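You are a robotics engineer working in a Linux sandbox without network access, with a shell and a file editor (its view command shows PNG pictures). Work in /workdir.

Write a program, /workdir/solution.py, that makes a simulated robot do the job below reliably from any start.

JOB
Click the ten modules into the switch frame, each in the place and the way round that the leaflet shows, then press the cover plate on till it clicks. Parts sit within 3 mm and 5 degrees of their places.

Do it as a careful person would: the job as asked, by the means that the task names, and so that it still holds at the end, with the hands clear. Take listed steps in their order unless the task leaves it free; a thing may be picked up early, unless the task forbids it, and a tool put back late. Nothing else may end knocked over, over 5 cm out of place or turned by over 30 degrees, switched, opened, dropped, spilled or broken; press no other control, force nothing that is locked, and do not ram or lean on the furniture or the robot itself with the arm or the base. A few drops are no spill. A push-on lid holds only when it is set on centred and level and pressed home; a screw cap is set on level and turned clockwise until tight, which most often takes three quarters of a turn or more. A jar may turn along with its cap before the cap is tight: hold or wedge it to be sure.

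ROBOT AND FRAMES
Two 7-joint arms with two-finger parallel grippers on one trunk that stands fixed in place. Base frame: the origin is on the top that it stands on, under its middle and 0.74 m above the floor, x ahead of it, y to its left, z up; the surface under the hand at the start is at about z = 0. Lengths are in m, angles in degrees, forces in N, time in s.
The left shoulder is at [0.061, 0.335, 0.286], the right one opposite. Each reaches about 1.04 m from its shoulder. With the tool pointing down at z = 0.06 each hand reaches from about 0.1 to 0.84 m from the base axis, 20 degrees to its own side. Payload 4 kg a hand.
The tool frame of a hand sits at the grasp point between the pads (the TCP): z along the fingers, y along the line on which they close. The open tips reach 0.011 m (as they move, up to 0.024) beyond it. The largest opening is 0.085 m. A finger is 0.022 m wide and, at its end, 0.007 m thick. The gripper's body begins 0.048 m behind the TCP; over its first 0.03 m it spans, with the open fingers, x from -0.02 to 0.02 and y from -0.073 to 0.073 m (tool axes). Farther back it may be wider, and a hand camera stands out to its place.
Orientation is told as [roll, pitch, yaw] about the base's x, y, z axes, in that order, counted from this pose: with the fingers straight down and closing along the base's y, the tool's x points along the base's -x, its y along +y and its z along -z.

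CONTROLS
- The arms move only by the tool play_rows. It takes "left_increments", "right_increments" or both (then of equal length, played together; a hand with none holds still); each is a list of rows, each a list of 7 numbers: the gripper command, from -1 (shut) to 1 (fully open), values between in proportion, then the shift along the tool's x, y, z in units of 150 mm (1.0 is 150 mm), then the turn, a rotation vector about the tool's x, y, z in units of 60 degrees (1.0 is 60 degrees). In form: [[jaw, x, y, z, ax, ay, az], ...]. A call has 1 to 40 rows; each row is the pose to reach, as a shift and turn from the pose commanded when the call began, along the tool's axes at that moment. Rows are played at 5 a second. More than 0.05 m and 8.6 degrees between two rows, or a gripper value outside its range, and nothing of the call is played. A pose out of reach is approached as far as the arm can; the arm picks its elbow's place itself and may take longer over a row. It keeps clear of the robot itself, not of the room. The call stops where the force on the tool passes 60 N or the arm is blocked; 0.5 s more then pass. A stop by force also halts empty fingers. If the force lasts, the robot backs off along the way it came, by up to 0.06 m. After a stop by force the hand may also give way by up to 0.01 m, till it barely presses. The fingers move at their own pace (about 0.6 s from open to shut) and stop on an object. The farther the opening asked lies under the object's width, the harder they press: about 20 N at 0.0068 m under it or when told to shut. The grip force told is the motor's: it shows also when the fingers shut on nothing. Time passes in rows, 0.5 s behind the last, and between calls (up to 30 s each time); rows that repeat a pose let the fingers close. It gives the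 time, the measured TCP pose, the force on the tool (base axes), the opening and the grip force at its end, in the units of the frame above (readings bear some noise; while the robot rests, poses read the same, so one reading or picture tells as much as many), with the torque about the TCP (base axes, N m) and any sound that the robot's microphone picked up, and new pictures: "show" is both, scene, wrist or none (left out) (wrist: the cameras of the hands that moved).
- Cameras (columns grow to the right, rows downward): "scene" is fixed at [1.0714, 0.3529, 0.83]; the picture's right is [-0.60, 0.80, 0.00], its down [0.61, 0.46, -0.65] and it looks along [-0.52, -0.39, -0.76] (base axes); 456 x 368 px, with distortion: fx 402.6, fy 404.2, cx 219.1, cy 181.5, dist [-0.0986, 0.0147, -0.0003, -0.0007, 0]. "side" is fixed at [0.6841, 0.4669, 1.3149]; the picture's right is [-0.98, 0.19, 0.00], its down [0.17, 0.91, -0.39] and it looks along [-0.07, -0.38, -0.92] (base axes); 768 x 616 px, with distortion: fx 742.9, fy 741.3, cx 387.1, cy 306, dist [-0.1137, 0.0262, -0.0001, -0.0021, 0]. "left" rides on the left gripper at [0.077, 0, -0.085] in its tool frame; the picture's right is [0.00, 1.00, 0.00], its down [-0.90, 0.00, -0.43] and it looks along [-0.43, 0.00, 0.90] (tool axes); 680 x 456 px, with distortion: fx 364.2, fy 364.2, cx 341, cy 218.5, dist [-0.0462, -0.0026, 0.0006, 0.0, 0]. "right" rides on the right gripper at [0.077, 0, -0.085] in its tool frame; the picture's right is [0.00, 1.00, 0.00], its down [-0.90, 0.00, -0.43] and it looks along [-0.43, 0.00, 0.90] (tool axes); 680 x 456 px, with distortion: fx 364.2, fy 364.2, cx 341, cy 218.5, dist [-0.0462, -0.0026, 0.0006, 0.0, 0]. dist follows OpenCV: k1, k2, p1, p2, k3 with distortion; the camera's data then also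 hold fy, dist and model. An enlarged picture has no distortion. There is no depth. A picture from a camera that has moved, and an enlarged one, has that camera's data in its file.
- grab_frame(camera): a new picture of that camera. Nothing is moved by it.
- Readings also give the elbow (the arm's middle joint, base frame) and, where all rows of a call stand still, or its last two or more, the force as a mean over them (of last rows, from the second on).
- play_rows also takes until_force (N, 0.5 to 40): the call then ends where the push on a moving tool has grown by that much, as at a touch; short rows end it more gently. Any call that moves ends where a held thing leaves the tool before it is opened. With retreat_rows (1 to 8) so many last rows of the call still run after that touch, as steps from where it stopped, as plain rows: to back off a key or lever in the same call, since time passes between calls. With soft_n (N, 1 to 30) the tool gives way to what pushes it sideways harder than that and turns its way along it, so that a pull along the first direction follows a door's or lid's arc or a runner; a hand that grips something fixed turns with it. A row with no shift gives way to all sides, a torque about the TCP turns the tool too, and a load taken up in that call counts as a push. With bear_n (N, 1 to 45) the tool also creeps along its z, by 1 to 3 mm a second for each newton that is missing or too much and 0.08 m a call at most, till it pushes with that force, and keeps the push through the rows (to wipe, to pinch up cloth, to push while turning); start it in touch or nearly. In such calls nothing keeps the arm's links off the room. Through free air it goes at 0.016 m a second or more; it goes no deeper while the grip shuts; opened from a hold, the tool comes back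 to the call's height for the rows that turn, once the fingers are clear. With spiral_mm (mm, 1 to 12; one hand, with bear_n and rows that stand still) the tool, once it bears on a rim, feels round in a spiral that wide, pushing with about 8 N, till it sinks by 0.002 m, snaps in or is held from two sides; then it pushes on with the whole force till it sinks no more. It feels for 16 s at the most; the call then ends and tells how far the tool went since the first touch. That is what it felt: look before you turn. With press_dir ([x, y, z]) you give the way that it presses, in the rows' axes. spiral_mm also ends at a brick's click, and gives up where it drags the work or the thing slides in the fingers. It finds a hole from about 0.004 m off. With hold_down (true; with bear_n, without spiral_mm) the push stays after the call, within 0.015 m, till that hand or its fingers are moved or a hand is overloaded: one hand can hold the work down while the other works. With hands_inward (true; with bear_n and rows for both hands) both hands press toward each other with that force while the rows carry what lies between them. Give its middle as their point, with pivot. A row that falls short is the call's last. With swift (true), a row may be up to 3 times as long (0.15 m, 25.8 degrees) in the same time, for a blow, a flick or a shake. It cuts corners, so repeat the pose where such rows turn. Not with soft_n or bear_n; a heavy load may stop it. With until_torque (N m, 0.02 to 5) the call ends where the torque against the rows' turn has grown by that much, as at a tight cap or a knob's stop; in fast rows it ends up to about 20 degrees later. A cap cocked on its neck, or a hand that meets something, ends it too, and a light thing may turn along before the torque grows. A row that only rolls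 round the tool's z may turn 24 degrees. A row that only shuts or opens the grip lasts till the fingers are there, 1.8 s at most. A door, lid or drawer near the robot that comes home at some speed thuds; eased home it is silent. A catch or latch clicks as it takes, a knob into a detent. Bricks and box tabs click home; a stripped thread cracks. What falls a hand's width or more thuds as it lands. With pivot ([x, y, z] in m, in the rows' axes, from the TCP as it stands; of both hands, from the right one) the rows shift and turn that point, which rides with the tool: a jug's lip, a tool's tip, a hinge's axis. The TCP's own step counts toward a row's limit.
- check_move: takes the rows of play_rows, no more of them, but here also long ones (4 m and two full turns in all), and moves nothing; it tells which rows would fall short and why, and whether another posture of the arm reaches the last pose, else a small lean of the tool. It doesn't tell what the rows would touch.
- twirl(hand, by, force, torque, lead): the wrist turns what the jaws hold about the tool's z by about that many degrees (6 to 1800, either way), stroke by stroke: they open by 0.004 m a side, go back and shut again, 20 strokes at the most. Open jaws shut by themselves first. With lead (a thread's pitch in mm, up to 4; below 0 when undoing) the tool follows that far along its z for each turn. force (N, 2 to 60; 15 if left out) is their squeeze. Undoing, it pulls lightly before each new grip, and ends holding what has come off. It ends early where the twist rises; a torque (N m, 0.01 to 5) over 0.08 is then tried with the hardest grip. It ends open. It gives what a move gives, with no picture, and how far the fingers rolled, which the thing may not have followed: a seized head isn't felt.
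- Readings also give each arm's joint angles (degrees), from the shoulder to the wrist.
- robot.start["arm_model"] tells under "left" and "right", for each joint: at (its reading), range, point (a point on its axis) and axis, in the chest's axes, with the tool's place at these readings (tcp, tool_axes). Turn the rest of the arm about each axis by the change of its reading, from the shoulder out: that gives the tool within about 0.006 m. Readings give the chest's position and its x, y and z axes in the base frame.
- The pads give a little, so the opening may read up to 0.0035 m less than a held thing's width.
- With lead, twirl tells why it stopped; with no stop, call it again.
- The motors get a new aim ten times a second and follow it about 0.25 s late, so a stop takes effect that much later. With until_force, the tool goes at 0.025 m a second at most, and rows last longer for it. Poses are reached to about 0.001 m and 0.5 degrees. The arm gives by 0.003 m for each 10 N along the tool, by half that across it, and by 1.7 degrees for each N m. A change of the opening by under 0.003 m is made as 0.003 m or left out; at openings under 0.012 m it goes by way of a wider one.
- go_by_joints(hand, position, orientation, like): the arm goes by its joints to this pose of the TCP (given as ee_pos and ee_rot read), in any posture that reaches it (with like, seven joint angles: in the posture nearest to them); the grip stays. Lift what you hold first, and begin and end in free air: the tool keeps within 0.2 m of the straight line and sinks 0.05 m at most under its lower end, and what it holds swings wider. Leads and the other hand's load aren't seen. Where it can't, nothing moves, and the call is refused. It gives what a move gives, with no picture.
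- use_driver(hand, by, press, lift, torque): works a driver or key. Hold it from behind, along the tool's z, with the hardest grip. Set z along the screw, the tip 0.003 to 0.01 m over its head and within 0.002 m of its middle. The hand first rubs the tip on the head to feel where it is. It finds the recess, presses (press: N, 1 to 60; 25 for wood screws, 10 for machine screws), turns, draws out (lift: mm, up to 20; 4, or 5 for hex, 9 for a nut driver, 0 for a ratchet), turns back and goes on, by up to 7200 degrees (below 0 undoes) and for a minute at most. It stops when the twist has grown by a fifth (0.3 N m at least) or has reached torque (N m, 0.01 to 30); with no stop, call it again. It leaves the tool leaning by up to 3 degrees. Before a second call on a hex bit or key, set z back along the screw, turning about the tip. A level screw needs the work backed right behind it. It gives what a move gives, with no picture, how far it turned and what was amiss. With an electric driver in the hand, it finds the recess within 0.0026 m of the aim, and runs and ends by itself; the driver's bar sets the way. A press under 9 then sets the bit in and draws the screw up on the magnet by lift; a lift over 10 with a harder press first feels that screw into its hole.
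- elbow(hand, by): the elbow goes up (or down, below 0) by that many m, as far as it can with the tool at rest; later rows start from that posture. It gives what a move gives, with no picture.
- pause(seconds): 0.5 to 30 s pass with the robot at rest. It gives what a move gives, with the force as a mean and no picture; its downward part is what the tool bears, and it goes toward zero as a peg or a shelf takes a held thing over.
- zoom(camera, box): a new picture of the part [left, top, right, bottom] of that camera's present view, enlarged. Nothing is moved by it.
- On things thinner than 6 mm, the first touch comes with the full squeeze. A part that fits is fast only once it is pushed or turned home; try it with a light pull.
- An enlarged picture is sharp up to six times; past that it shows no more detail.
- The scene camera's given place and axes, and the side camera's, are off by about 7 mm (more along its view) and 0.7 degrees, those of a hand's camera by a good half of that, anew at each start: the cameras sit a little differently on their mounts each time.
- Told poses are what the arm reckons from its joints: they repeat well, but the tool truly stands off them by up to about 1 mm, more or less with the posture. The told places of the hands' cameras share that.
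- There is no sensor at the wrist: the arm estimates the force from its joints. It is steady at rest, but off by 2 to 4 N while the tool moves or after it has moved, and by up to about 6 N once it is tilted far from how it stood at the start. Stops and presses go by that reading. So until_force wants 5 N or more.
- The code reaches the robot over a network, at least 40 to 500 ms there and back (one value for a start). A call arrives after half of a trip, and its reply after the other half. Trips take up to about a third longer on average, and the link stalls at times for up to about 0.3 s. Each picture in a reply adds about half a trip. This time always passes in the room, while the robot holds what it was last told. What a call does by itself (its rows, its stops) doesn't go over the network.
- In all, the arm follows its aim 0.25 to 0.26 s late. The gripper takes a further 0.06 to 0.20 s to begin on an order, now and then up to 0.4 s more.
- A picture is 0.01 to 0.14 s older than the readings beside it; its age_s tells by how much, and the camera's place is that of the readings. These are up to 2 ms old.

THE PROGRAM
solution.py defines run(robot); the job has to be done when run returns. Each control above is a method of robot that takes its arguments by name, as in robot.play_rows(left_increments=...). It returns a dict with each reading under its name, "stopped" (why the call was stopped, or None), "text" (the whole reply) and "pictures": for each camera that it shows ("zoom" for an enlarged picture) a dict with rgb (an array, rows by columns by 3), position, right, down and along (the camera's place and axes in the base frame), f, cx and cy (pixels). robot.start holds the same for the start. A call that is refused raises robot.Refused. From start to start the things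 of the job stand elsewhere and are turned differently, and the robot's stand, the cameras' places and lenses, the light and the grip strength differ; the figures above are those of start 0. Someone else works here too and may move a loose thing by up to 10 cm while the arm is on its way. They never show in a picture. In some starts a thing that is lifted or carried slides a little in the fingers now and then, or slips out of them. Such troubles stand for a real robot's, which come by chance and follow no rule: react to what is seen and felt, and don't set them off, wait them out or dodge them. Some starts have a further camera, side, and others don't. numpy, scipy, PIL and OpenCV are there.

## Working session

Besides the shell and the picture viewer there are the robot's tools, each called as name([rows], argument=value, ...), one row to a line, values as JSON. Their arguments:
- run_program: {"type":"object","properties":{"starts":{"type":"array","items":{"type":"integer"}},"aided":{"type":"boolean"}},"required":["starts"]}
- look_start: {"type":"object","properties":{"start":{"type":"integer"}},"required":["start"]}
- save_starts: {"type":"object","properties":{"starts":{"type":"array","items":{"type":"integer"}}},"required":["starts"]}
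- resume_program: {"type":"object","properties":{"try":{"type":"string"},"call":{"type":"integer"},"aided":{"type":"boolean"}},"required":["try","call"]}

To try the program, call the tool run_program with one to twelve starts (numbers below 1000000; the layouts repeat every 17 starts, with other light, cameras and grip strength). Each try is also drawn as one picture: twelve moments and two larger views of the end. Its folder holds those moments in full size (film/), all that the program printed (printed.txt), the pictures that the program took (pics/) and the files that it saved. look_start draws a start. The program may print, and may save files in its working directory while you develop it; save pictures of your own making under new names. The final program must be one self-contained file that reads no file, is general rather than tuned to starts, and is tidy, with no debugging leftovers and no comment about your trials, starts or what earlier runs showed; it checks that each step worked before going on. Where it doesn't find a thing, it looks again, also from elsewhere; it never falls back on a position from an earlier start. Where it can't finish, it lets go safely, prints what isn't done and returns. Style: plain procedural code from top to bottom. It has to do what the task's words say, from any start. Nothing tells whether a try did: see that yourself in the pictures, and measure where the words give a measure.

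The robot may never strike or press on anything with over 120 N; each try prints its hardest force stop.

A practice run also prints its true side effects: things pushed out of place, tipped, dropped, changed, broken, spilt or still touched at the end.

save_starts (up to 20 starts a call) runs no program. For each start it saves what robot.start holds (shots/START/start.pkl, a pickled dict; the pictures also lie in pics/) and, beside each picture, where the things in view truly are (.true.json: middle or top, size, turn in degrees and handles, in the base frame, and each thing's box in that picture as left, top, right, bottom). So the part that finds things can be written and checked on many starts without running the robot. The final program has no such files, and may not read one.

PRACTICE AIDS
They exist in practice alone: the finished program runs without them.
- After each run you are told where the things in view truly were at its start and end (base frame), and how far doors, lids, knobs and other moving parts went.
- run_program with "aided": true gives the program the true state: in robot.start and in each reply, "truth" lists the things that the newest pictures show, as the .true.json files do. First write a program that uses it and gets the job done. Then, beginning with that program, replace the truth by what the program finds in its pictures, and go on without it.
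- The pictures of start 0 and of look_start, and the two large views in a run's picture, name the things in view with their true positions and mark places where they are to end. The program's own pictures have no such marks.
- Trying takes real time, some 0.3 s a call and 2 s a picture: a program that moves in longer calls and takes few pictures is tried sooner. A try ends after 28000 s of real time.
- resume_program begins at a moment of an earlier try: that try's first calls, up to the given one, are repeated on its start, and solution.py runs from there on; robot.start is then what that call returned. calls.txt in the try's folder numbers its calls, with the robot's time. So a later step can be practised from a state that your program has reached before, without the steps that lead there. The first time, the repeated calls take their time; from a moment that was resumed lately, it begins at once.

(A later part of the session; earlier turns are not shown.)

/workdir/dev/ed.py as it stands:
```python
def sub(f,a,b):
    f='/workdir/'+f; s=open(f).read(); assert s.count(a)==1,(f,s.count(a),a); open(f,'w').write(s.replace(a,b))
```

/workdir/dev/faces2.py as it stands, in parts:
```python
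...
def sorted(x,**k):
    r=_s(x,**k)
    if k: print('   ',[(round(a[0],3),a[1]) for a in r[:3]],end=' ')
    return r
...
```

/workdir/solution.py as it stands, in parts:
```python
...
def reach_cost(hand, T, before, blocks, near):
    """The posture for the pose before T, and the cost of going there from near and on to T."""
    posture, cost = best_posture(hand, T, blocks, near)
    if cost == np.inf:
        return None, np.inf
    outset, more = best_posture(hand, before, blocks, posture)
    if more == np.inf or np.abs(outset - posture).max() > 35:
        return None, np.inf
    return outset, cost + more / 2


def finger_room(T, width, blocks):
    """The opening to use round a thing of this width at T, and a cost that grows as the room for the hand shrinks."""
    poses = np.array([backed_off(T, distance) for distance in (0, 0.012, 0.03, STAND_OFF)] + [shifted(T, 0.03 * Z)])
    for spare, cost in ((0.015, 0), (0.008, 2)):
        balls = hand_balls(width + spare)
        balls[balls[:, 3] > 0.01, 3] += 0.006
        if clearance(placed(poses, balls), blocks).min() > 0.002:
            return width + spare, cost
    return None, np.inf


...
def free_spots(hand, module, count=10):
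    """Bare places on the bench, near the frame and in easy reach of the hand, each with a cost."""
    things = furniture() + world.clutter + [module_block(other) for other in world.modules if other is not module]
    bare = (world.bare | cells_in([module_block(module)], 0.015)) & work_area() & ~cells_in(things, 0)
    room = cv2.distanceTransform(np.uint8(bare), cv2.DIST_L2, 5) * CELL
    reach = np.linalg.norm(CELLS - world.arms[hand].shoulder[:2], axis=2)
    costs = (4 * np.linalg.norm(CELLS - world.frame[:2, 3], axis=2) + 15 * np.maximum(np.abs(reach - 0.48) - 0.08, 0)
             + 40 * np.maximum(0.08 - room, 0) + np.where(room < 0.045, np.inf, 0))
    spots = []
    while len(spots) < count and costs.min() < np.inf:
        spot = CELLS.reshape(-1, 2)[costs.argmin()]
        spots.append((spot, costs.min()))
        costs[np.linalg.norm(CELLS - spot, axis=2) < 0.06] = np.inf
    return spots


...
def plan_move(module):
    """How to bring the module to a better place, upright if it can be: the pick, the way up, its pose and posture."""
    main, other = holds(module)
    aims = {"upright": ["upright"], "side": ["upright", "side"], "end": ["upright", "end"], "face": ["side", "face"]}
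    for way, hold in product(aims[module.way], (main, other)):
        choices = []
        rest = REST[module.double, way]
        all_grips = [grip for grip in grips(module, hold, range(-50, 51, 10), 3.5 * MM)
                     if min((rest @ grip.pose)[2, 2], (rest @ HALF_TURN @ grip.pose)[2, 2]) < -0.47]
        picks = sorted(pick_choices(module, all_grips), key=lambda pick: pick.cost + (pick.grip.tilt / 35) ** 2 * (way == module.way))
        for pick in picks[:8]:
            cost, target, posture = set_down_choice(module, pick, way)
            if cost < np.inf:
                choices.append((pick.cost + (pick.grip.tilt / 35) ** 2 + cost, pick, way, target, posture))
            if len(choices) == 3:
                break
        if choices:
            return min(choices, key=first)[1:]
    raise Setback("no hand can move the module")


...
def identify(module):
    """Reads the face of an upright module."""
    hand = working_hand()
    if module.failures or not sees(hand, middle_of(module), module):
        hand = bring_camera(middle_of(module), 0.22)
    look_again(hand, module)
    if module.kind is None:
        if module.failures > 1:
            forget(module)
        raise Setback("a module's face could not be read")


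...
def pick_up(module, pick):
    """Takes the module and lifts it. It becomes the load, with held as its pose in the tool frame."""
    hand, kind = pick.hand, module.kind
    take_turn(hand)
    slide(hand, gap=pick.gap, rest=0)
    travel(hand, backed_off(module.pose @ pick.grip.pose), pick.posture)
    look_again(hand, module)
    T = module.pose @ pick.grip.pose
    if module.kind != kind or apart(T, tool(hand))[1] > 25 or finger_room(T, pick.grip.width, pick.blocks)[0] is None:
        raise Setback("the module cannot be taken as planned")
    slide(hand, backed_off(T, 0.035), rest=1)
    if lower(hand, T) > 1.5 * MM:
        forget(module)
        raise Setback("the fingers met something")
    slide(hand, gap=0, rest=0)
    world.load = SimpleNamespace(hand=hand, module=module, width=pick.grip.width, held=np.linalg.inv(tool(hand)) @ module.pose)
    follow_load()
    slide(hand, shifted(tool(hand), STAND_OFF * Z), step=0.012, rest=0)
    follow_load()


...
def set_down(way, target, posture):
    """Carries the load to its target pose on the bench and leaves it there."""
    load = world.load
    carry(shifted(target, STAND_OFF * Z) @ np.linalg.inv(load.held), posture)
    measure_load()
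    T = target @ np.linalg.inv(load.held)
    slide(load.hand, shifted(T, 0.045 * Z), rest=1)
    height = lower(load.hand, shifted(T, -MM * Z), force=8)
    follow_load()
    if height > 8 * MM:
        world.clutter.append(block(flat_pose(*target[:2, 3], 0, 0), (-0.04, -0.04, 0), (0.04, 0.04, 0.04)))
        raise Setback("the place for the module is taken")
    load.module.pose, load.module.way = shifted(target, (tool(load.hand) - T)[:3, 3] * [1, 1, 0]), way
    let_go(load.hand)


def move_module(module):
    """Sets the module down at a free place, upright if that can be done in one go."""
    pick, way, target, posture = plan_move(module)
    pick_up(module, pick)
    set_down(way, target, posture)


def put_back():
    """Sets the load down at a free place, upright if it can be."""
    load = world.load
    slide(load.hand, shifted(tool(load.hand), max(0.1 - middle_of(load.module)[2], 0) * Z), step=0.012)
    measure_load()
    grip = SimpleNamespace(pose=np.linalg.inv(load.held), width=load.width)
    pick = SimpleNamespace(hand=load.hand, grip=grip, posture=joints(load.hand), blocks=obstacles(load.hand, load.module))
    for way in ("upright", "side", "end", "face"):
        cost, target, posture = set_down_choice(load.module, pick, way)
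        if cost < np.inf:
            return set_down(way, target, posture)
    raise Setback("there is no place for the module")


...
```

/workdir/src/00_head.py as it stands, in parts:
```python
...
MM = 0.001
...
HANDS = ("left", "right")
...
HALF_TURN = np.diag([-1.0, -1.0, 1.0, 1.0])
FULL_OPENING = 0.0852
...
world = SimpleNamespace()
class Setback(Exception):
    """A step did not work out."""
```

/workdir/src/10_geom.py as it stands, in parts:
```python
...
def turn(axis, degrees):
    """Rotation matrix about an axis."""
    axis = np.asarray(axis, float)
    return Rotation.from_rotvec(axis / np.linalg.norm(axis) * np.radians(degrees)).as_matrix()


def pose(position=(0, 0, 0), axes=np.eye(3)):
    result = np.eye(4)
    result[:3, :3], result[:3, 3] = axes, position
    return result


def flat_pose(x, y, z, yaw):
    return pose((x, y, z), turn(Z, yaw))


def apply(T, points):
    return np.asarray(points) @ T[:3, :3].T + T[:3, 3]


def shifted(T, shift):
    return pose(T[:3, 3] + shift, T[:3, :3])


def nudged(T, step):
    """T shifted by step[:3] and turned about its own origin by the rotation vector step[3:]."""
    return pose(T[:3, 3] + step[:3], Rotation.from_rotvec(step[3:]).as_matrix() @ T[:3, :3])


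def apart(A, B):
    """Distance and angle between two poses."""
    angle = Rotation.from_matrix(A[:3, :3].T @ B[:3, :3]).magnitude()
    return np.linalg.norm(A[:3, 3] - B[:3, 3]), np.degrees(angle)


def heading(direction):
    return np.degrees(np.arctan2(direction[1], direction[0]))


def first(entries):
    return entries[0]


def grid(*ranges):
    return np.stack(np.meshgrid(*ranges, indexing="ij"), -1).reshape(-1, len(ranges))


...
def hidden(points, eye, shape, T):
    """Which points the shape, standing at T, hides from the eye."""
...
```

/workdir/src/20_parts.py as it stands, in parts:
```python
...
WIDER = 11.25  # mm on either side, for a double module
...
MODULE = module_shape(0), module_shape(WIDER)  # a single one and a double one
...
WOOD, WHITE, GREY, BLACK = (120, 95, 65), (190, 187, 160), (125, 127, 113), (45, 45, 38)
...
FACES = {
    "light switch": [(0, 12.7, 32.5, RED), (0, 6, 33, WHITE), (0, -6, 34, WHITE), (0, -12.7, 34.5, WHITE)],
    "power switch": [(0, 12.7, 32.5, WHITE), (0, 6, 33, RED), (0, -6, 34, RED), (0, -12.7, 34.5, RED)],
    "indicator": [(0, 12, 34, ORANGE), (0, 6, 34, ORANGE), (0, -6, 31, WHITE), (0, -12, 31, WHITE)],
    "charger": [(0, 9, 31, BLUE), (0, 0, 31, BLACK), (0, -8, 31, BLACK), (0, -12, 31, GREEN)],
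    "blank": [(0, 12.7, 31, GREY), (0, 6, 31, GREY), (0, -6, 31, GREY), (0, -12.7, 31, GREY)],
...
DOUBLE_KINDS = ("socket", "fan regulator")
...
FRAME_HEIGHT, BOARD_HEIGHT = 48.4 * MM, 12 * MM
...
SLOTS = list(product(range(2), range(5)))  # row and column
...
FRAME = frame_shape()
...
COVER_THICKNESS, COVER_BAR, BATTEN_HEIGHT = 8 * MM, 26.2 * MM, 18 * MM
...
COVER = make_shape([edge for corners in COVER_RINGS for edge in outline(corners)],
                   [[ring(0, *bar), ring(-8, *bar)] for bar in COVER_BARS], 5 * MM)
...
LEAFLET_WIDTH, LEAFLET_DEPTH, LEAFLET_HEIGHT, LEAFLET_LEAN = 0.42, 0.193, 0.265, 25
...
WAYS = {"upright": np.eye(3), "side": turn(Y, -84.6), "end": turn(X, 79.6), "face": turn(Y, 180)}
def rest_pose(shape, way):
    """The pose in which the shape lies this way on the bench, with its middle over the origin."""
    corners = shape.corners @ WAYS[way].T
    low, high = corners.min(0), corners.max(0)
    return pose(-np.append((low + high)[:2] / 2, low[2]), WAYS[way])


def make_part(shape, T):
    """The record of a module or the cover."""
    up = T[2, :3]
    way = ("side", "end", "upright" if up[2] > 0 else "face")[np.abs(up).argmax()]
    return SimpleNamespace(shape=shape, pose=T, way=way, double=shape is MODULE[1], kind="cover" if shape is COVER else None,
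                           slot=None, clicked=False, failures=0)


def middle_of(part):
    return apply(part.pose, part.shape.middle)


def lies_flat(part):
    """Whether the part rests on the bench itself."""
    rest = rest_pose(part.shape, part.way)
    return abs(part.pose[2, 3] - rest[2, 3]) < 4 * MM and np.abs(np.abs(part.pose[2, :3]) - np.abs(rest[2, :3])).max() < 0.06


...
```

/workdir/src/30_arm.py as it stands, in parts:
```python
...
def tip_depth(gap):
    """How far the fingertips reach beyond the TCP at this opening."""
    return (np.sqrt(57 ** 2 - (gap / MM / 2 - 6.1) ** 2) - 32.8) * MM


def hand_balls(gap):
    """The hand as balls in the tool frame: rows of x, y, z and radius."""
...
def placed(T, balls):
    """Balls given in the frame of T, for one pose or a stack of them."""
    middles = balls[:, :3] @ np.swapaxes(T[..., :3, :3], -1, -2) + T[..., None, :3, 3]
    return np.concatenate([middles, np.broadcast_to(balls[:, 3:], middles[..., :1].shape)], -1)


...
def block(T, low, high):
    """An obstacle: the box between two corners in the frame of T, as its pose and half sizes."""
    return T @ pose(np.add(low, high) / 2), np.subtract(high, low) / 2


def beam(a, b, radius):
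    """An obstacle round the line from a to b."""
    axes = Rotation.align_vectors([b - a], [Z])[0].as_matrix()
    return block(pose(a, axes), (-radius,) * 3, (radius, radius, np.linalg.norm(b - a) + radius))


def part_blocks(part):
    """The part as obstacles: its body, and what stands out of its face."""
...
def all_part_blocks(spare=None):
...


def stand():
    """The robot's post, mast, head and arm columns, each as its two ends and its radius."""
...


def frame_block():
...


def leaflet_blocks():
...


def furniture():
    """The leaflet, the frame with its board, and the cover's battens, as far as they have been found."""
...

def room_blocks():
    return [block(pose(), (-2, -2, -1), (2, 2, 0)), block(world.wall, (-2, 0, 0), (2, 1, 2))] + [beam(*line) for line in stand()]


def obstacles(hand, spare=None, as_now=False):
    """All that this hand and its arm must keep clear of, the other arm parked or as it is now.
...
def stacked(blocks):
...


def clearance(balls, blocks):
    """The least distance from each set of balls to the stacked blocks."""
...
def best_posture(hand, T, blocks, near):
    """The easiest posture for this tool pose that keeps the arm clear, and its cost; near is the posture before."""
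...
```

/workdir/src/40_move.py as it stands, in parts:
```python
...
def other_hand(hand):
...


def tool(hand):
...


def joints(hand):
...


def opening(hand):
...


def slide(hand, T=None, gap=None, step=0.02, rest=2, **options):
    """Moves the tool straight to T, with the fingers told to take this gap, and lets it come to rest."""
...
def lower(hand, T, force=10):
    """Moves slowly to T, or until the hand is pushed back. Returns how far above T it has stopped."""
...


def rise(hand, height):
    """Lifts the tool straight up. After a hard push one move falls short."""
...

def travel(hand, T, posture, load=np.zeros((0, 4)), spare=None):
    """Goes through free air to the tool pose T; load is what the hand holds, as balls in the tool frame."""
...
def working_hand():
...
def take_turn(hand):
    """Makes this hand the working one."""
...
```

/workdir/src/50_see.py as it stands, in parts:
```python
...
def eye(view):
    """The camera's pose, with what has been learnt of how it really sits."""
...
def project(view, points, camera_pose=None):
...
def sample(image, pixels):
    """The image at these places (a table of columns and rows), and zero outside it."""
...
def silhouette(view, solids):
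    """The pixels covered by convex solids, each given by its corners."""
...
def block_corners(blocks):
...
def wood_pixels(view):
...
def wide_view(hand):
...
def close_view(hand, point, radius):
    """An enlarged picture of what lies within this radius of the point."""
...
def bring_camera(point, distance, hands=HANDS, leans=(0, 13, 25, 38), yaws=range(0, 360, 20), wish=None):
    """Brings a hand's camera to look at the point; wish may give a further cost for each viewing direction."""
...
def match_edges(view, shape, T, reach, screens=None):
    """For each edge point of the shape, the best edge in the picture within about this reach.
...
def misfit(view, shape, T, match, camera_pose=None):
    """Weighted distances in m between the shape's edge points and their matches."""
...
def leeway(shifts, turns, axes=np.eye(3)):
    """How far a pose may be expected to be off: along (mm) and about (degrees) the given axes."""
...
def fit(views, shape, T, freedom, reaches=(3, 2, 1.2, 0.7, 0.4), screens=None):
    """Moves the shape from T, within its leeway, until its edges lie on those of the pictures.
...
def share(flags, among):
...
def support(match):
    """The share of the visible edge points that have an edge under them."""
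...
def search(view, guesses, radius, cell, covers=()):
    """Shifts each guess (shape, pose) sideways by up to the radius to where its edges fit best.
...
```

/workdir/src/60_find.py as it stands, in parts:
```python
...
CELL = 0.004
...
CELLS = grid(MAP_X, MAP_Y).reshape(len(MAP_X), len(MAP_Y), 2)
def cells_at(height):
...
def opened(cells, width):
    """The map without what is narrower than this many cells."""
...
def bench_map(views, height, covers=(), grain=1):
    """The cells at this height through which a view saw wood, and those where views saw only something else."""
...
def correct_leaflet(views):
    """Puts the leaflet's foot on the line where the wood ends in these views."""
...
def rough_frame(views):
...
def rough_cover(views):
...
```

```bash
cd /workdir && cat > src/62_survey.py <<'EOF'


# ---------------------------------------------------------------- the survey

def cells_in(blocks, margin=0):
    """The map cells under these blocks or within the margin of them."""
    mask = np.zeros(CELLS.shape[:2], np.uint8)
    for corners in block_corners(grown(blocks, margin)):
        indices = ((corners[:, :2] - CELLS[0, 0]) / CELL).round().astype(np.int32)
        cv2.fillConvexPoly(mask, cv2.convexHull(np.ascontiguousarray(indices[:, ::-1])), 1)
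    return mask > 0


def cells_near(point, radius):
    return np.linalg.norm(CELLS - point[:2], axis=2) < radius


def work_area():
    """The cells of the bench that a hand can reach."""
    taken = [block(world.wall, (-2, -0.03, 0), (2, 1, 0)),
             block(world.leaflet, (-LEAFLET_WIDTH / 2, 0, 0), (LEAFLET_WIDTH / 2, LEAFLET_DEPTH, 0))]
    taken += [beam(a, b, radius) for a, b, radius in stand() if a[2] == 0]
    in_reach = np.any([cells_near(arm.shoulder, 0.98) for arm in world.arms.values()], 0) & (CELLS[..., 0] > 0)
    return (cv2.erode(np.uint8(world.bench), np.ones((15, 15))) > 0) & in_reach & ~cells_in(taken, 0.008)


def survey(focus):
    """Takes wide views from above, first round the focus, until all the work area has been seen.

    After each one it yields the views so far and the cells that they have seen steeply.
    """
    unseen, views = work_area(), []
    seen = np.zeros_like(unseen)
    nearness = np.exp(-np.linalg.norm(CELLS - focus[:2], axis=2) / 0.25)
    while unseen.sum() > 100:
        crowd = cv2.GaussianBlur(np.float32(unseen), (0, 0), 0.08 / CELL) * unseen * nearness
        aim = cells_at(0).reshape(-1, 3)[crowd.argmax()]
        unseen &= ~cells_near(aim, 0.08)
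        try:
            view = wide_view(bring_camera(aim, 0.45))
        except Setback:
            continue
        camera = eye(view)[:3, 3]
        open_pixels = view.open & ~silhouette(view, block_corners(furniture()))
        seen |= cells_near(camera, camera[2]) & (sample(open_pixels, project(view, cells_at(0))) > 0.99)
        unseen = opened(unseen & ~seen & ~cells_in(furniture()), 4)
        views.append(view)
        yield views, seen


def find_flat_part(view, shape, guess, radius):
    """The pose of the frame or cover near a rough guess, or None."""
    T = guess
    for heights, yaws, within, cell in (([0], range(-90, 90, 2), radius, 2), (range(-9, 10, 2), (-1, 0, 1), 0.008, 1)):
        guesses = [(shape, T @ flat_pose(0, 0, height * MM, yaw)) for height, yaw in grid(heights, yaws)]
        _, T = max(search(view, guesses, within, cell * MM), key=first)
    T, match = fit([view], shape, T, leeway((3, 3, 3), (1, 1, 2)), reaches=(2, 1.5, 1, 0.7, 0.4))
    return T if support(match) > 0.7 and match.visible.sum() > 60 else None


def levelled(T, height):
    return flat_pose(T[0, 3], T[1, 3], height, heading(T[:, 0]))


def calibrate(hand):
    """Looks at the frame from several sides, and finds how the camera sits on the hand and where the frame is."""
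    sights, guess = [], world.frame
    inward = heading(guess[:3, 3] - world.arms[hand].shoulder)
    for distance, lean, side in ((0.36, 13, 0), (0.24, 25, 90), (0.22, 45, 0), (0.24, 25, -90), (0.24, 13, 180)):
        wanted = turn(Z, inward + side) @ turn(Y, -lean) @ -Z
        try:
            bring_camera(guess[:3, 3], distance, [hand], (lean, lean - 13, lean + 13), inward + side + np.arange(-40, 41, 10),
                         wish=lambda along: 3 * np.linalg.norm(along - wanted))
        except Setback:
            continue
        view = close_view(hand, guess[:3, 3], 0.12)
        T = find_flat_part(view, FRAME, guess, 0.04)
        if T is not None:
            sights.append((view, match_edges(view, FRAME, T, 0.5 * MM)))
            guess = levelled(T, FRAME_HEIGHT)
    if len(sights) < 3:
        raise Setback("the frame was not seen well enough")
    frame_freedom, mount_freedom = leeway((20, 20, 0.1), (0, 0, 5)), leeway((4, 4, 4), (0.7, 0.7, 0.7))

    def residuals(x):
        frame, error = nudged(guess, frame_freedom @ x[:6]), nudged(pose(), mount_freedom @ x[6:])
        return np.concatenate([misfit(view, FRAME, frame, match, view.told @ error) / (2 * MM) for view, match in sights] + [x])

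    x = least_squares(residuals, np.zeros(12)).x
    world.mount_errors[hand] = nudged(pose(), mount_freedom @ x[6:])
    world.frame = nudged(guess, frame_freedom @ x[:6])
    return [view for view, _ in sights]


def with_label_in_front(frame, views):
    """The frame's pose turned so that its label, a pale strip on the board, lies toward -y."""
    pale = []
    for side in (-1, 1):
        points = apply(frame, grid(np.arange(-45, 46, 3), side * np.arange(74, 81, 2), [(BOARD_HEIGHT - FRAME_HEIGHT) / MM]) * MM)
        flags = []
        for view in views:
            pixels = [project(view, points)]
            visible = (sample(view.open, pixels)[0] > 0.99) & ~hidden(points, eye(view)[:3, 3], FRAME, frame)
            flags += list(sample(wood_pixels(view), pixels)[0][visible] < 0.5)
        pale.append(np.mean(flags) if flags else 0)
    if abs(pale[0] - pale[1]) < 0.2:
        raise Setback("the frame's label was not found")
    return frame if pale[0] > pale[1] else frame @ HALF_TURN


def find_frame():
    """Finds the frame, and on it how the hands' cameras sit."""
    for views, _ in survey(apply(world.leaflet, -0.25 * Y)):
        guess = rough_frame(views)
        if guess is not None:
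            try:
                world.frame = guess
                hand = working_hand()
                close_views = calibrate(hand) + calibrate(other_hand(hand))
                world.frame = with_label_in_front(world.frame, close_views)
                return
            except Setback:
                world.frame = None
    raise Setback("the frame was not found")


def find_cover(views):
    """Looks closely at the cover if these views show it."""
    guess = rough_cover(views)
    if guess is None:
        return
    hand = bring_camera(guess[:3, 3], 0.33, leans=(13, 25, 38, 50))
    T = find_flat_part(close_view(hand, guess[:3, 3], 0.14), COVER, guess, 0.04)
    if T is not None:
        world.cover = make_part(COVER, T if apart(T, world.frame)[1] < 90 else T @ HALF_TURN)
        world.battens = world.battens or [block(levelled(T, 0), (-0.075, -0.085, 0), (0.075, 0.085, BATTEN_HEIGHT - 2 * MM))]


def blobs(views, seen):
    """What stands on the seen cells of the bench beside the known things, as blocks."""
    _, solid = bench_map(views, 0.012, grown(big_things() + all_part_blocks(), 3 * MM))
    solid = opened(solid & seen & work_area() & ~cells_in(furniture()), 3)
    count, labels = cv2.connectedComponents(np.uint8(solid))
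    found = []
    for label in range(1, count):
        middle, size, yaw = cv2.minAreaRect(np.float32(CELLS[labels == label]))
        if np.sum(labels == label) >= 20:
            half = np.array(size) / 2 + CELL
            found.append(block(flat_pose(*middle, 0, yaw), (*-half, 0), (*half, 0.04)))
    return found


def judge(view, shape, T, match):
    """How well a part at T explains the picture: edges all round it and no wood inside; then, wood outside."""
    mask = silhouette(view, [apply(T, corners) for corners in shape.solids])
    sides = [sample(mask, [match.pixels + side * 0.8 * MM * match.scale * match.normals])[0] > 0.5 for side in (-1, 1)]
    rim = match.visible & (sides[0] != sides[1])
    round_it = np.mean(np.minimum(match.weights[rim] / 0.6, 1)) if rim.sum() > 12 else 0
    depth = cv2.distanceTransform(mask, cv2.DIST_L2, 3) - cv2.distanceTransform(1 - mask, cv2.DIST_L2, 3)
    depth, wood = depth / match.scale / MM, wood_pixels(view)
    brightness = view.rgb[..., 1] / world.wood_colours[view.camera][1]
    inside = share(wood & (brightness > 0.42) & (brightness < 1.5), (depth > 1) & (view.open > 0))
    outside = share(wood, (depth < -1) & (depth > -4) & (view.open > 0))
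    return round_it - 2 * inside, 0.5 * outside + 0.3 * support(match)


def find_module(view, point, radius=0.025):
    """The module that lies within the radius of this point of the bench, or None."""
    guesses = [(shape, flat_pose(*point[:2], 0, yaw) @ rest_pose(shape, way)) for shape, way in product(MODULE, WAYS)
               for yaw in range(0, 180 if way in ("upright", "face") else 360, 8)]
    covers = big_things()
    results = search(view, guesses, radius, 1.2 * MM, covers)
    tried, choices = [], []
    for index in np.argsort([-score for score, _ in results]):
        shape, T = guesses[index][0], results[index][1]
        if len(tried) < 16 and not any(shape is other_shape and apart(T, other)[1] < 20 for other_shape, other in tried):
            tried.append((shape, T))
            T, match = fit([view], shape, T, leeway((3, 3, 0.5), (0.2, 0.2, 5)), screens=stacked(covers))
            module = make_part(shape, T)
            usual = module.way == "upright" or (module.way == "side" and not module.double)
            choices.append((sum(judge(view, shape, T, match)) + 0.1 * usual, module))
    score, module = max(choices, key=first)
    return module if score > 1.4 and not cells_in(leaflet_blocks())[cells_near(middle_of(module), CELL)].any() else None


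def read_face(view, module):
    """The kind of an upright module and its pose with y toward the top of its face, or None if that is unclear."""
    light = WOOD / world.wood_colours[view.camera]
    choices = []
    for kind, patches in FACES.items():
        if (kind in DOUBLE_KINDS) != module.double:
            continue
        points = (np.array([patch[:3] for patch in patches]) + grid(*[(-1, -0.5, 0, 0.5, 1)] * 2, [0])[:, None]) * MM
        for yaw in range(0, 180 if kind == "blank" else 360, 90 if module.double else 180):
            T = module.pose @ pose(axes=turn(Z, yaw))
            pixels = project(view, apply(T, points))
            errors = np.log((sample(view.rgb, pixels) * light + 15) / (np.array([patch[3] for patch in patches]) + 15))
            errors -= 0.6 * errors.mean(1, keepdims=True)
            choices.append((np.sqrt(np.mean(errors ** 2, axis=(1, 2))).min(), kind, T))
    best, second = sorted(choices, key=first)[:2]
    return best[1:] if best[0] < 0.22 and best[0] < 0.7 * second[0] else None


def sees(hand, point, spare=None):
    """Whether the hand's camera, where it is now, has a steep and open view of the point. Spare is the part there."""
    camera = world.cameras[hand]
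    T = tool(hand) @ camera.mount
    local, ray = apply(np.linalg.inv(T), point), T[:3, 3] - point
    pixel = local[:2] / local[2] * camera.f + camera.centre
    line = np.linspace([*point + 0.05 * ray / np.linalg.norm(ray), 0.025], [*point + 0.9 * ray, 0.01], 12)
    return (local[2] > 0 and ray[2] > 0.8 * np.linalg.norm(ray) and np.all(pixel > 60) and pixel[0] < camera.size[0] - 60
            and pixel[1] < camera.centre[1] + 30 and clearance(line, obstacles(hand, spare)) > 0)


def is_new(module):
    return all(np.linalg.norm(middle_of(module) - middle_of(other)) > 0.018 for other in world.modules)


def find_modules(views, seen, examined):
    """Looks closely at each unknown thing in these views that is not yet among the examined places.

    What is no module counts as clutter.
    """
    elsewhere = [thing for thing in world.clutter if seen[cells_in([thing])].mean() < 0.5]
    while True:
        things = blobs(views, seen)
        world.clutter = elsewhere + things
        points = [T[:3, 3] * [1, 1, 0.6] for T, half in things if half.max() < 0.07]
        points = [point for point in points if all(np.linalg.norm(point - other) > 0.01 for other in examined)]
        if not points or len(world.modules) >= len(SLOTS):
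            return
        hand = working_hand()
        point = max(points, key=lambda point: sees(hand, point))
        examined.append(point)
        if not sees(hand, point):
            hand = bring_camera(point, 0.4)
        module = find_module(close_view(hand, point, 0.055), point)
        if module and is_new(module):
            world.modules.append(module)


def all_found():
    return world.cover is not None and len(world.modules) >= len(SLOTS)


def find_parts(focus):
    """Surveys the bench until the cover and all ten modules are known."""
    examined = []
    for views, seen in survey(focus):
        correct_leaflet(views)
        bare = bench_map(views, 0.012)[0]
        world.bare = np.where(seen, bare, world.bare)
        world.modules = [module for module in world.modules
                         if not (lies_flat(module) and (seen & bare)[cells_near(middle_of(module), 2 * CELL)].all())]
        try:
            if world.cover is None:
                find_cover(views)
            find_modules(views, seen, examined)
        except Setback:
            continue
        if all_found():
            return
EOF
cat > src/70_handle.py <<'EOF'


# ---------------------------------------------------------------- picking parts up and setting them down

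STAND_OFF = 0.06  # from here the hand looks at what it is about to take, and here it arrives with what it brings
PAD_HALF_WIDTH = 11 * MM


def holds(part):
    """The ways to hold a part as it lies, the best first: the closing axis, and a box as its middle and half sizes."""
    if part.shape is COVER:
        return [(Y, np.array([x, 0, -4]) * MM, np.array([11, 13.1, 4]) * MM) for x in (0, -27, 27)]
    wider = WIDER * part.double
    flange, body = ((0, 0, 26.5), (11 + wider, 22.3, 4.5)), ((0, 0, 11), (9.3 + wider, 19, 11))
    whole = (0, 0, 16.5), (9.3 + wider, 19, 16.5 + 2.5 * part.double)
    ways = {"upright": ((Y, flange), (X, flange)), "side": ((Y, flange), (Z, whole)),
            "end": ((X, flange), (Z, whole)), "face": ((Y, body), (X, body))}
    return [(axis, *np.multiply(box, MM)) for axis, box in ways[part.way]]


def grips(part, hold, tilts, floor=3.5 * MM):
    """Grips for one hold, tilted about its closing axis, with the fingertips as deep as the floor's height allows.

    A grip has the tool's pose in the part's frame, the width held, its tilt, and by how much it might be less deep.
    """
    axis, point, half = hold
    closing, middle, width = part.pose[:3, :3] @ axis, apply(part.pose, point), 2 * half @ axis
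    top = middle[2] + np.abs(part.pose[2, :3]) @ (half * (1 - axis))
    level = np.cross(closing, -Z) / np.linalg.norm(closing[:2])
    for tilt, flip in grid(tilts, (0, 180)):
        axes = np.c_[level, closing, np.cross(level, closing)] @ turn(Z, flip) @ turn(Y, tilt)
        corner = middle[2] - PAD_HALF_WIDTH * abs(axes[2, 0])
        deepest, least = (np.array([floor, top - 3 * MM]) - corner) / axes[2, 2]
        depth = min(deepest, 6 * MM)
        T = pose(middle + axes[:, 2] * (depth - tip_depth(width)), axes)
        yield SimpleNamespace(pose=np.linalg.inv(part.pose) @ T, width=width, tilt=tilt, spare_depth=depth - least)


def backed_off(T, distance=STAND_OFF):
    return T @ pose((0, 0, -distance))


def reach_cost(hand, T, before, blocks, near, least_bend=0):
    """The posture for the pose before T, and the cost of going there from near and on to T."""
    posture, cost = best_posture(hand, T, blocks, near)
    if cost == np.inf or posture[3] < least_bend:
        return None, np.inf
    outset, more = best_posture(hand, before, blocks, posture)
    if more == np.inf or np.abs(outset - posture).max() > 35:
        return None, np.inf
    return outset, cost + more / 2


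def body_balls(gap):
    """The hand without its fingers."""
    balls = hand_balls(gap)
    return balls[balls[:, 3] > 0.01]


def finger_room(T, width, blocks):
    """The opening to use round a thing of this width at T, and a cost that grows as the room for the hand shrinks."""
    poses = np.array([backed_off(T, distance) for distance in (0, 0.012, 0.03, STAND_OFF)] + [shifted(T, 0.03 * Z)])
    if clearance(placed(T, hand_balls(width)), blocks) > 0.8 * MM:
        for spare, margin, cost in ((0.015, 2 * MM, 0), (0.008, 2 * MM, 2), (0.005, 0.8 * MM, 5)):
            balls = hand_balls(width + spare)
            balls[balls[:, 3] > 0.01, 3] += 0.006
            if clearance(placed(poses, balls), blocks).min() > margin:
                return width + spare, cost
    return None, np.inf


def pick_choices(part, all_grips):
    """The hands and grips that can take the part, the easiest first."""
    choices = []
    for hand in HANDS:
        blocks = obstacles(hand, part)
        for grip in all_grips:
            for less in np.arange(0, grip.spare_depth, 2 * MM):
                T = backed_off(part.pose @ grip.pose, less)
                gap, cost = finger_room(T, grip.width, blocks)
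                if gap and clearance(placed(T, body_balls(gap)), stacked(part_blocks(part)[:1])) > 0.004:
                    posture, more = reach_cost(hand, T, backed_off(T), blocks, joints(hand))
                    cost += more + less / (2 * MM) + (hand in world.parked) + world.random.uniform(0, 2 * part.failures)
                    choices.append(SimpleNamespace(cost=cost, hand=hand, pose=backed_off(grip.pose, less), width=grip.width,
                                                   tilt=grip.tilt, gap=gap, posture=posture, blocks=blocks))
                    break
    return sorted((choice for choice in choices if choice.cost < np.inf), key=lambda choice: choice.cost)


def free_spots(hand, part, count=10):
    """Bare places on the bench, near the frame and in easy reach of the hand, each with a cost."""
    things = furniture() + world.clutter + all_part_blocks(spare=part)
    bare = (world.bare | cells_in(part_blocks(part), 0.015)) & work_area() & ~cells_in(things)
    room = cv2.distanceTransform(np.uint8(bare), cv2.DIST_L2, 5) * CELL - part.shape.radius
    reach = np.linalg.norm(CELLS - world.arms[hand].shoulder[:2], axis=2)
    costs = (4 * np.linalg.norm(CELLS - world.frame[:2, 3], axis=2) + 15 * np.maximum(np.abs(reach - 0.48) - 0.08, 0)
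             + 40 * np.maximum(0.05 - room, 0) + np.where(room < 0.015, np.inf, 0))
    spots = []
    while len(spots) < count and costs.min() < np.inf:
        spot = CELLS.reshape(-1, 2)[costs.argmin()]
        spots.append((spot, costs.min() + world.random.uniform(0, part.failures)))
        costs[cells_near(spot, 0.06)] = np.inf
    return spots


def onward_cost(pick, part, T):
    """How hard it would be to go on with the part if it lay at T: to stand it up, or to lift it upright."""
    lying = make_part(part.shape, T)
    on_side = lying.way == "side"
    all_grips = [grip for grip in grips(lying, holds(lying)[0], (-40, 40) if on_side else [0]) if grip.pose[2, 2] < 0 or not on_side]
    return min(best_posture(pick.hand, T @ grip.pose, pick.blocks, world.parking[pick.hand])[1]
               + finger_room(T @ grip.pose, grip.width, pick.blocks)[1] for grip in all_grips)


def rest_poses(part, way):
    """The poses in which the part lies this way, but for turns about the vertical."""
    return [rest_pose(part.shape, way) @ flip for flip in (pose(), HALF_TURN)[:1 + (way in ("side", "end"))]]


def set_down_choice(part, pick, way):
    """The cheapest place and turn for setting the part down this way up: cost, its pose there and the posture."""
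    choices = []
    for rest in rest_poses(part, way):
        tilt = np.degrees(np.arccos(-(rest @ pick.pose)[2, 2].clip(-1, 1)))
        for (spot, cost), yaw in product(free_spots(pick.hand, part) if tilt < 62 else [], range(0, 360, 30)):
            target = flat_pose(*spot, 0, yaw) @ rest
            T = target @ pick.pose
            cost += finger_room(T, pick.width, pick.blocks)[1] + (tilt / 35) ** 2
            if cost < min(choices, key=first, default=[np.inf])[0]:
                posture, more = reach_cost(pick.hand, T, shifted(T, STAND_OFF * Z), pick.blocks, pick.posture)
                if more < np.inf:
                    choices.append((cost + more + min(onward_cost(pick, part, target), 20), target, posture))
    return min(choices, key=first, default=(np.inf, None, None))


def plan_move(module):
    """How to bring the module to a better place, upright if it can be: the pick, the pose there and the posture."""
    aims = {"upright": ["upright"], "side": ["upright", "side"], "end": ["upright", "end"], "face": ["side", "face"]}
    for way, hold in product(aims[module.way], holds(module)):
        all_grips = [grip for grip in grips(module, hold, range(-50, 51, 10))
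                     if min((rest @ grip.pose)[2, 2] for rest in rest_poses(module, way)) < -0.47]
        picks = sorted(pick_choices(module, all_grips), key=lambda pick: pick.cost + (pick.tilt / 35) ** 2 * (way == module.way))
        choices = []
        for pick in picks[:8]:
            cost, target, posture = set_down_choice(module, pick, way)
            if cost < np.inf:
                choices.append((pick.cost + (pick.tilt / 35) ** 2 + cost, pick, target, posture))
            if len(choices) == 3:
                break
        if choices:
            return min(choices, key=first)[1:]
    raise Setback("no hand can move the module")


def look_again(hand, part):
    """Corrects the part's pose from a close view, and reads a module's face. A part that is not there is forgotten."""
    shape = part.shape
    view = close_view(hand, middle_of(part), shape.radius + 0.02)
    covers = grown([frame_block()], -MM)
    freedom = leeway((3, 3, 1), (0.3, 0.3, 4)) if lies_flat(part) else leeway((3, 3, 2), (2, 2, 4))
    turns = [nudged(part.pose, np.radians([0, 0, 0, 0, 0, yaw])) for yaw in np.linspace(-0.36, 0.36, 7) / shape.radius]
    starts = [part.pose, max(search(view, [(shape, T) for T in turns], 0.012, 0.8 * MM), key=first)[1]]
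    fits = [fit([view], shape, T, freedom, screens=stacked(covers)) for T in starts]
    likeness, T = max(((judge(view, shape, T, match)[0], T) for T, match in fits), key=first)
    if likeness < 0.62:
        forget(part)
        raise Setback("a part is not where it was")
    part.pose = T
    if shape is not COVER and part.way == "upright":
        part.kind, part.pose = read_face(view, part) or (part.kind, T)


def identify(module):
    """Reads the face of an upright module."""
    hand = working_hand()
    if module.failures or not sees(hand, middle_of(module), module):
        hand = bring_camera(middle_of(module), 0.22)
    look_again(hand, module)
    if module.kind is None:
        if module.failures > 1:
            forget(module)
        raise Setback("a module's face could not be read")


def forget(part):
    world.modules = [other for other in world.modules if other is not part]
    world.cover = None if part is world.cover else world.cover
    world.lost_at = middle_of(part)


def follow_load():
    """Checks that the fingers still hold their part, and moves its pose along with them."""
    load = world.load
    load.part.pose = tool(load.hand) @ load.held
    if abs(opening(load.hand) - load.width) > 5 * MM:
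        forget(load.part)
        world.load = None
        raise Setback("the part is not between the fingers")


def pick_up(part, pick):
    """Takes the part and lifts it. It becomes the load, with held as its pose in the tool frame."""
    hand, kind = pick.hand, part.kind
    take_turn(hand)
    slide(hand, gap=pick.gap, rest=0)
    travel(hand, backed_off(part.pose @ pick.pose), pick.posture)
    look_again(hand, part)
    T = part.pose @ pick.pose
    if part.kind != kind or apart(T, tool(hand))[1] > 25 or clearance(placed(T, hand_balls(pick.gap)), pick.blocks) < 0:
        raise Setback("the part cannot be taken as planned")
    slide(hand, backed_off(T, 0.035), rest=1)
    if lower(hand, T) > 1.5 * MM and lower(hand, T) > 1.5 * MM:
        forget(part)
        raise Setback("the fingers met something")
    slide(hand, gap=0, rest=0)
    world.load = SimpleNamespace(hand=hand, part=part, width=pick.width, held=np.linalg.inv(tool(hand)) @ part.pose)
    follow_load()
    slide(hand, shifted(tool(hand), STAND_OFF * Z), step=0.012, rest=0)
    follow_load()


def carry(target, posture):
    """Brings the load to the stand-off over its target pose."""
    load = world.load
    points = apply(load.held, np.vstack([load.part.shape.corners, load.part.shape.points[::8]]))
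    T = shifted(target, STAND_OFF * Z) @ np.linalg.inv(load.held)
    travel(load.hand, T, posture, np.c_[points, np.zeros(len(points))], load.part)
    follow_load()


def measure_load():
    """Finds how the part sits in the fingers, where it can slide and turn. Returns whether that is clear."""
    follow_load()
    load = world.load
    shape, T = load.part.shape, tool(load.hand)
    view = close_view(load.hand, middle_of(load.part), shape.radius + 0.015)
    freedom = leeway((2, 1, 2), (0.7, 4, 0.7), T[:3, :3])
    results = []
    for slips in ([(0, 0, 0)], grid(range(-8, 9, 4), (0, 4, 8), range(-30, 31, 6))):
        for x, z, angle in slips:
            about_pads = pose((x * MM, 0, 0.018 + z * MM), turn(Y, angle)) @ pose((0, 0, -0.018))
            found, match = fit([view], shape, T @ about_pads @ load.held, freedom, reaches=(2, 1.4, 1, 0.6, 0.4))
            results.append((judge(view, shape, found, match)[0] + support(match), found))
        score, found = max(results, key=first)
        if score > 1.7:
            break
    if score > 1.2:
        load.part.pose, load.held = found, np.linalg.inv(T) @ found
    return score > 1.2


def let_go(hand, spare):
    """Opens the fingers by this much."""
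    world.load = None
    slide(hand, gap=min(opening(hand) + spare, FULL_OPENING), rest=0)


def set_down(target, posture):
    """Carries the load to its target pose on the bench and leaves it there."""
    load = world.load
    carry(target, posture)
    measure_load()
    T = target @ np.linalg.inv(load.held)
    slide(load.hand, shifted(T, 0.045 * Z), rest=1)
    height = lower(load.hand, shifted(T, -MM * Z), force=8)
    follow_load()
    if height > 8 * MM:
        world.bare &= ~cells_near(target[:3, 3], 0.04)
        raise Setback("the place for the part is taken")
    load.part.pose = shifted(target, (tool(load.hand) - T)[:3, 3] * [1, 1, 0])
    load.part.way = way_of(target)
    let_go(load.hand, 0.015)
    slide(load.hand, backed_off(tool(load.hand)), step=0.012, rest=1)


def move_module(module):
    """Sets the module down at a free place, upright if that can be done in one go."""
    pick, target, posture = plan_move(module)
    pick_up(module, pick)
    set_down(target, posture)


def put_back():
    """Sets the load down at a free place, upright if it can be."""
    load = world.load
    rise(load.hand, max(0.1 - middle_of(load.part)[2], 0))
    measure_load()
    pick = SimpleNamespace(hand=load.hand, pose=np.linalg.inv(load.held), width=load.width, posture=joints(load.hand),
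                           blocks=obstacles(load.hand, load.part))
    for way in WAYS:
        cost, target, posture = set_down_choice(load.part, pick, way)
        if cost < np.inf:
            return set_down(target, posture)
    raise Setback("there is no place for the part")
EOF
python3 - <<'EOF'
import sys; sys.path.insert(0,'/workdir/dev')
from ed import sub
sub('src/20_parts.py','''def make_part(shape, T):
    """The record of a module or the cover."""
    up = T[2, :3]
    way = ("side", "end", "upright" if up[2] > 0 else "face")[np.abs(up).argmax()]
    return SimpleNamespace(shape=shape, pose=T, way=way, double=shape is MODULE[1], kind="cover" if shape is COVER else None,
                           slot=None, clicked=False, failures=0)
''','''def way_of(T):
    return ("side", "end", "upright" if T[2, 2] > 0 else "face")[np.abs(T[2, :3]).argmax()]


def make_part(shape, T):
    """The record of a module or the cover."""
    return SimpleNamespace(shape=shape, pose=T, way=way_of(T), double=shape is MODULE[1], slot=None, clicked=False,
                           kind="cover" if shape is COVER else None, failures=0)
''')
sub('src/30_arm.py','''def room_blocks():''','''def big_things():
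    """What can hide a module on the bench."""
    return leaflet_blocks() + [frame_block()] + (part_blocks(world.cover) if world.cover else [])


def room_blocks():''')
sub('src/30_arm.py','''def beam(a, b, radius):''','''def grown(blocks, margin):
    return [(T, half + margin) for T, half in blocks]


def beam(a, b, radius):''')
EOF
```

```text
(no output)
```

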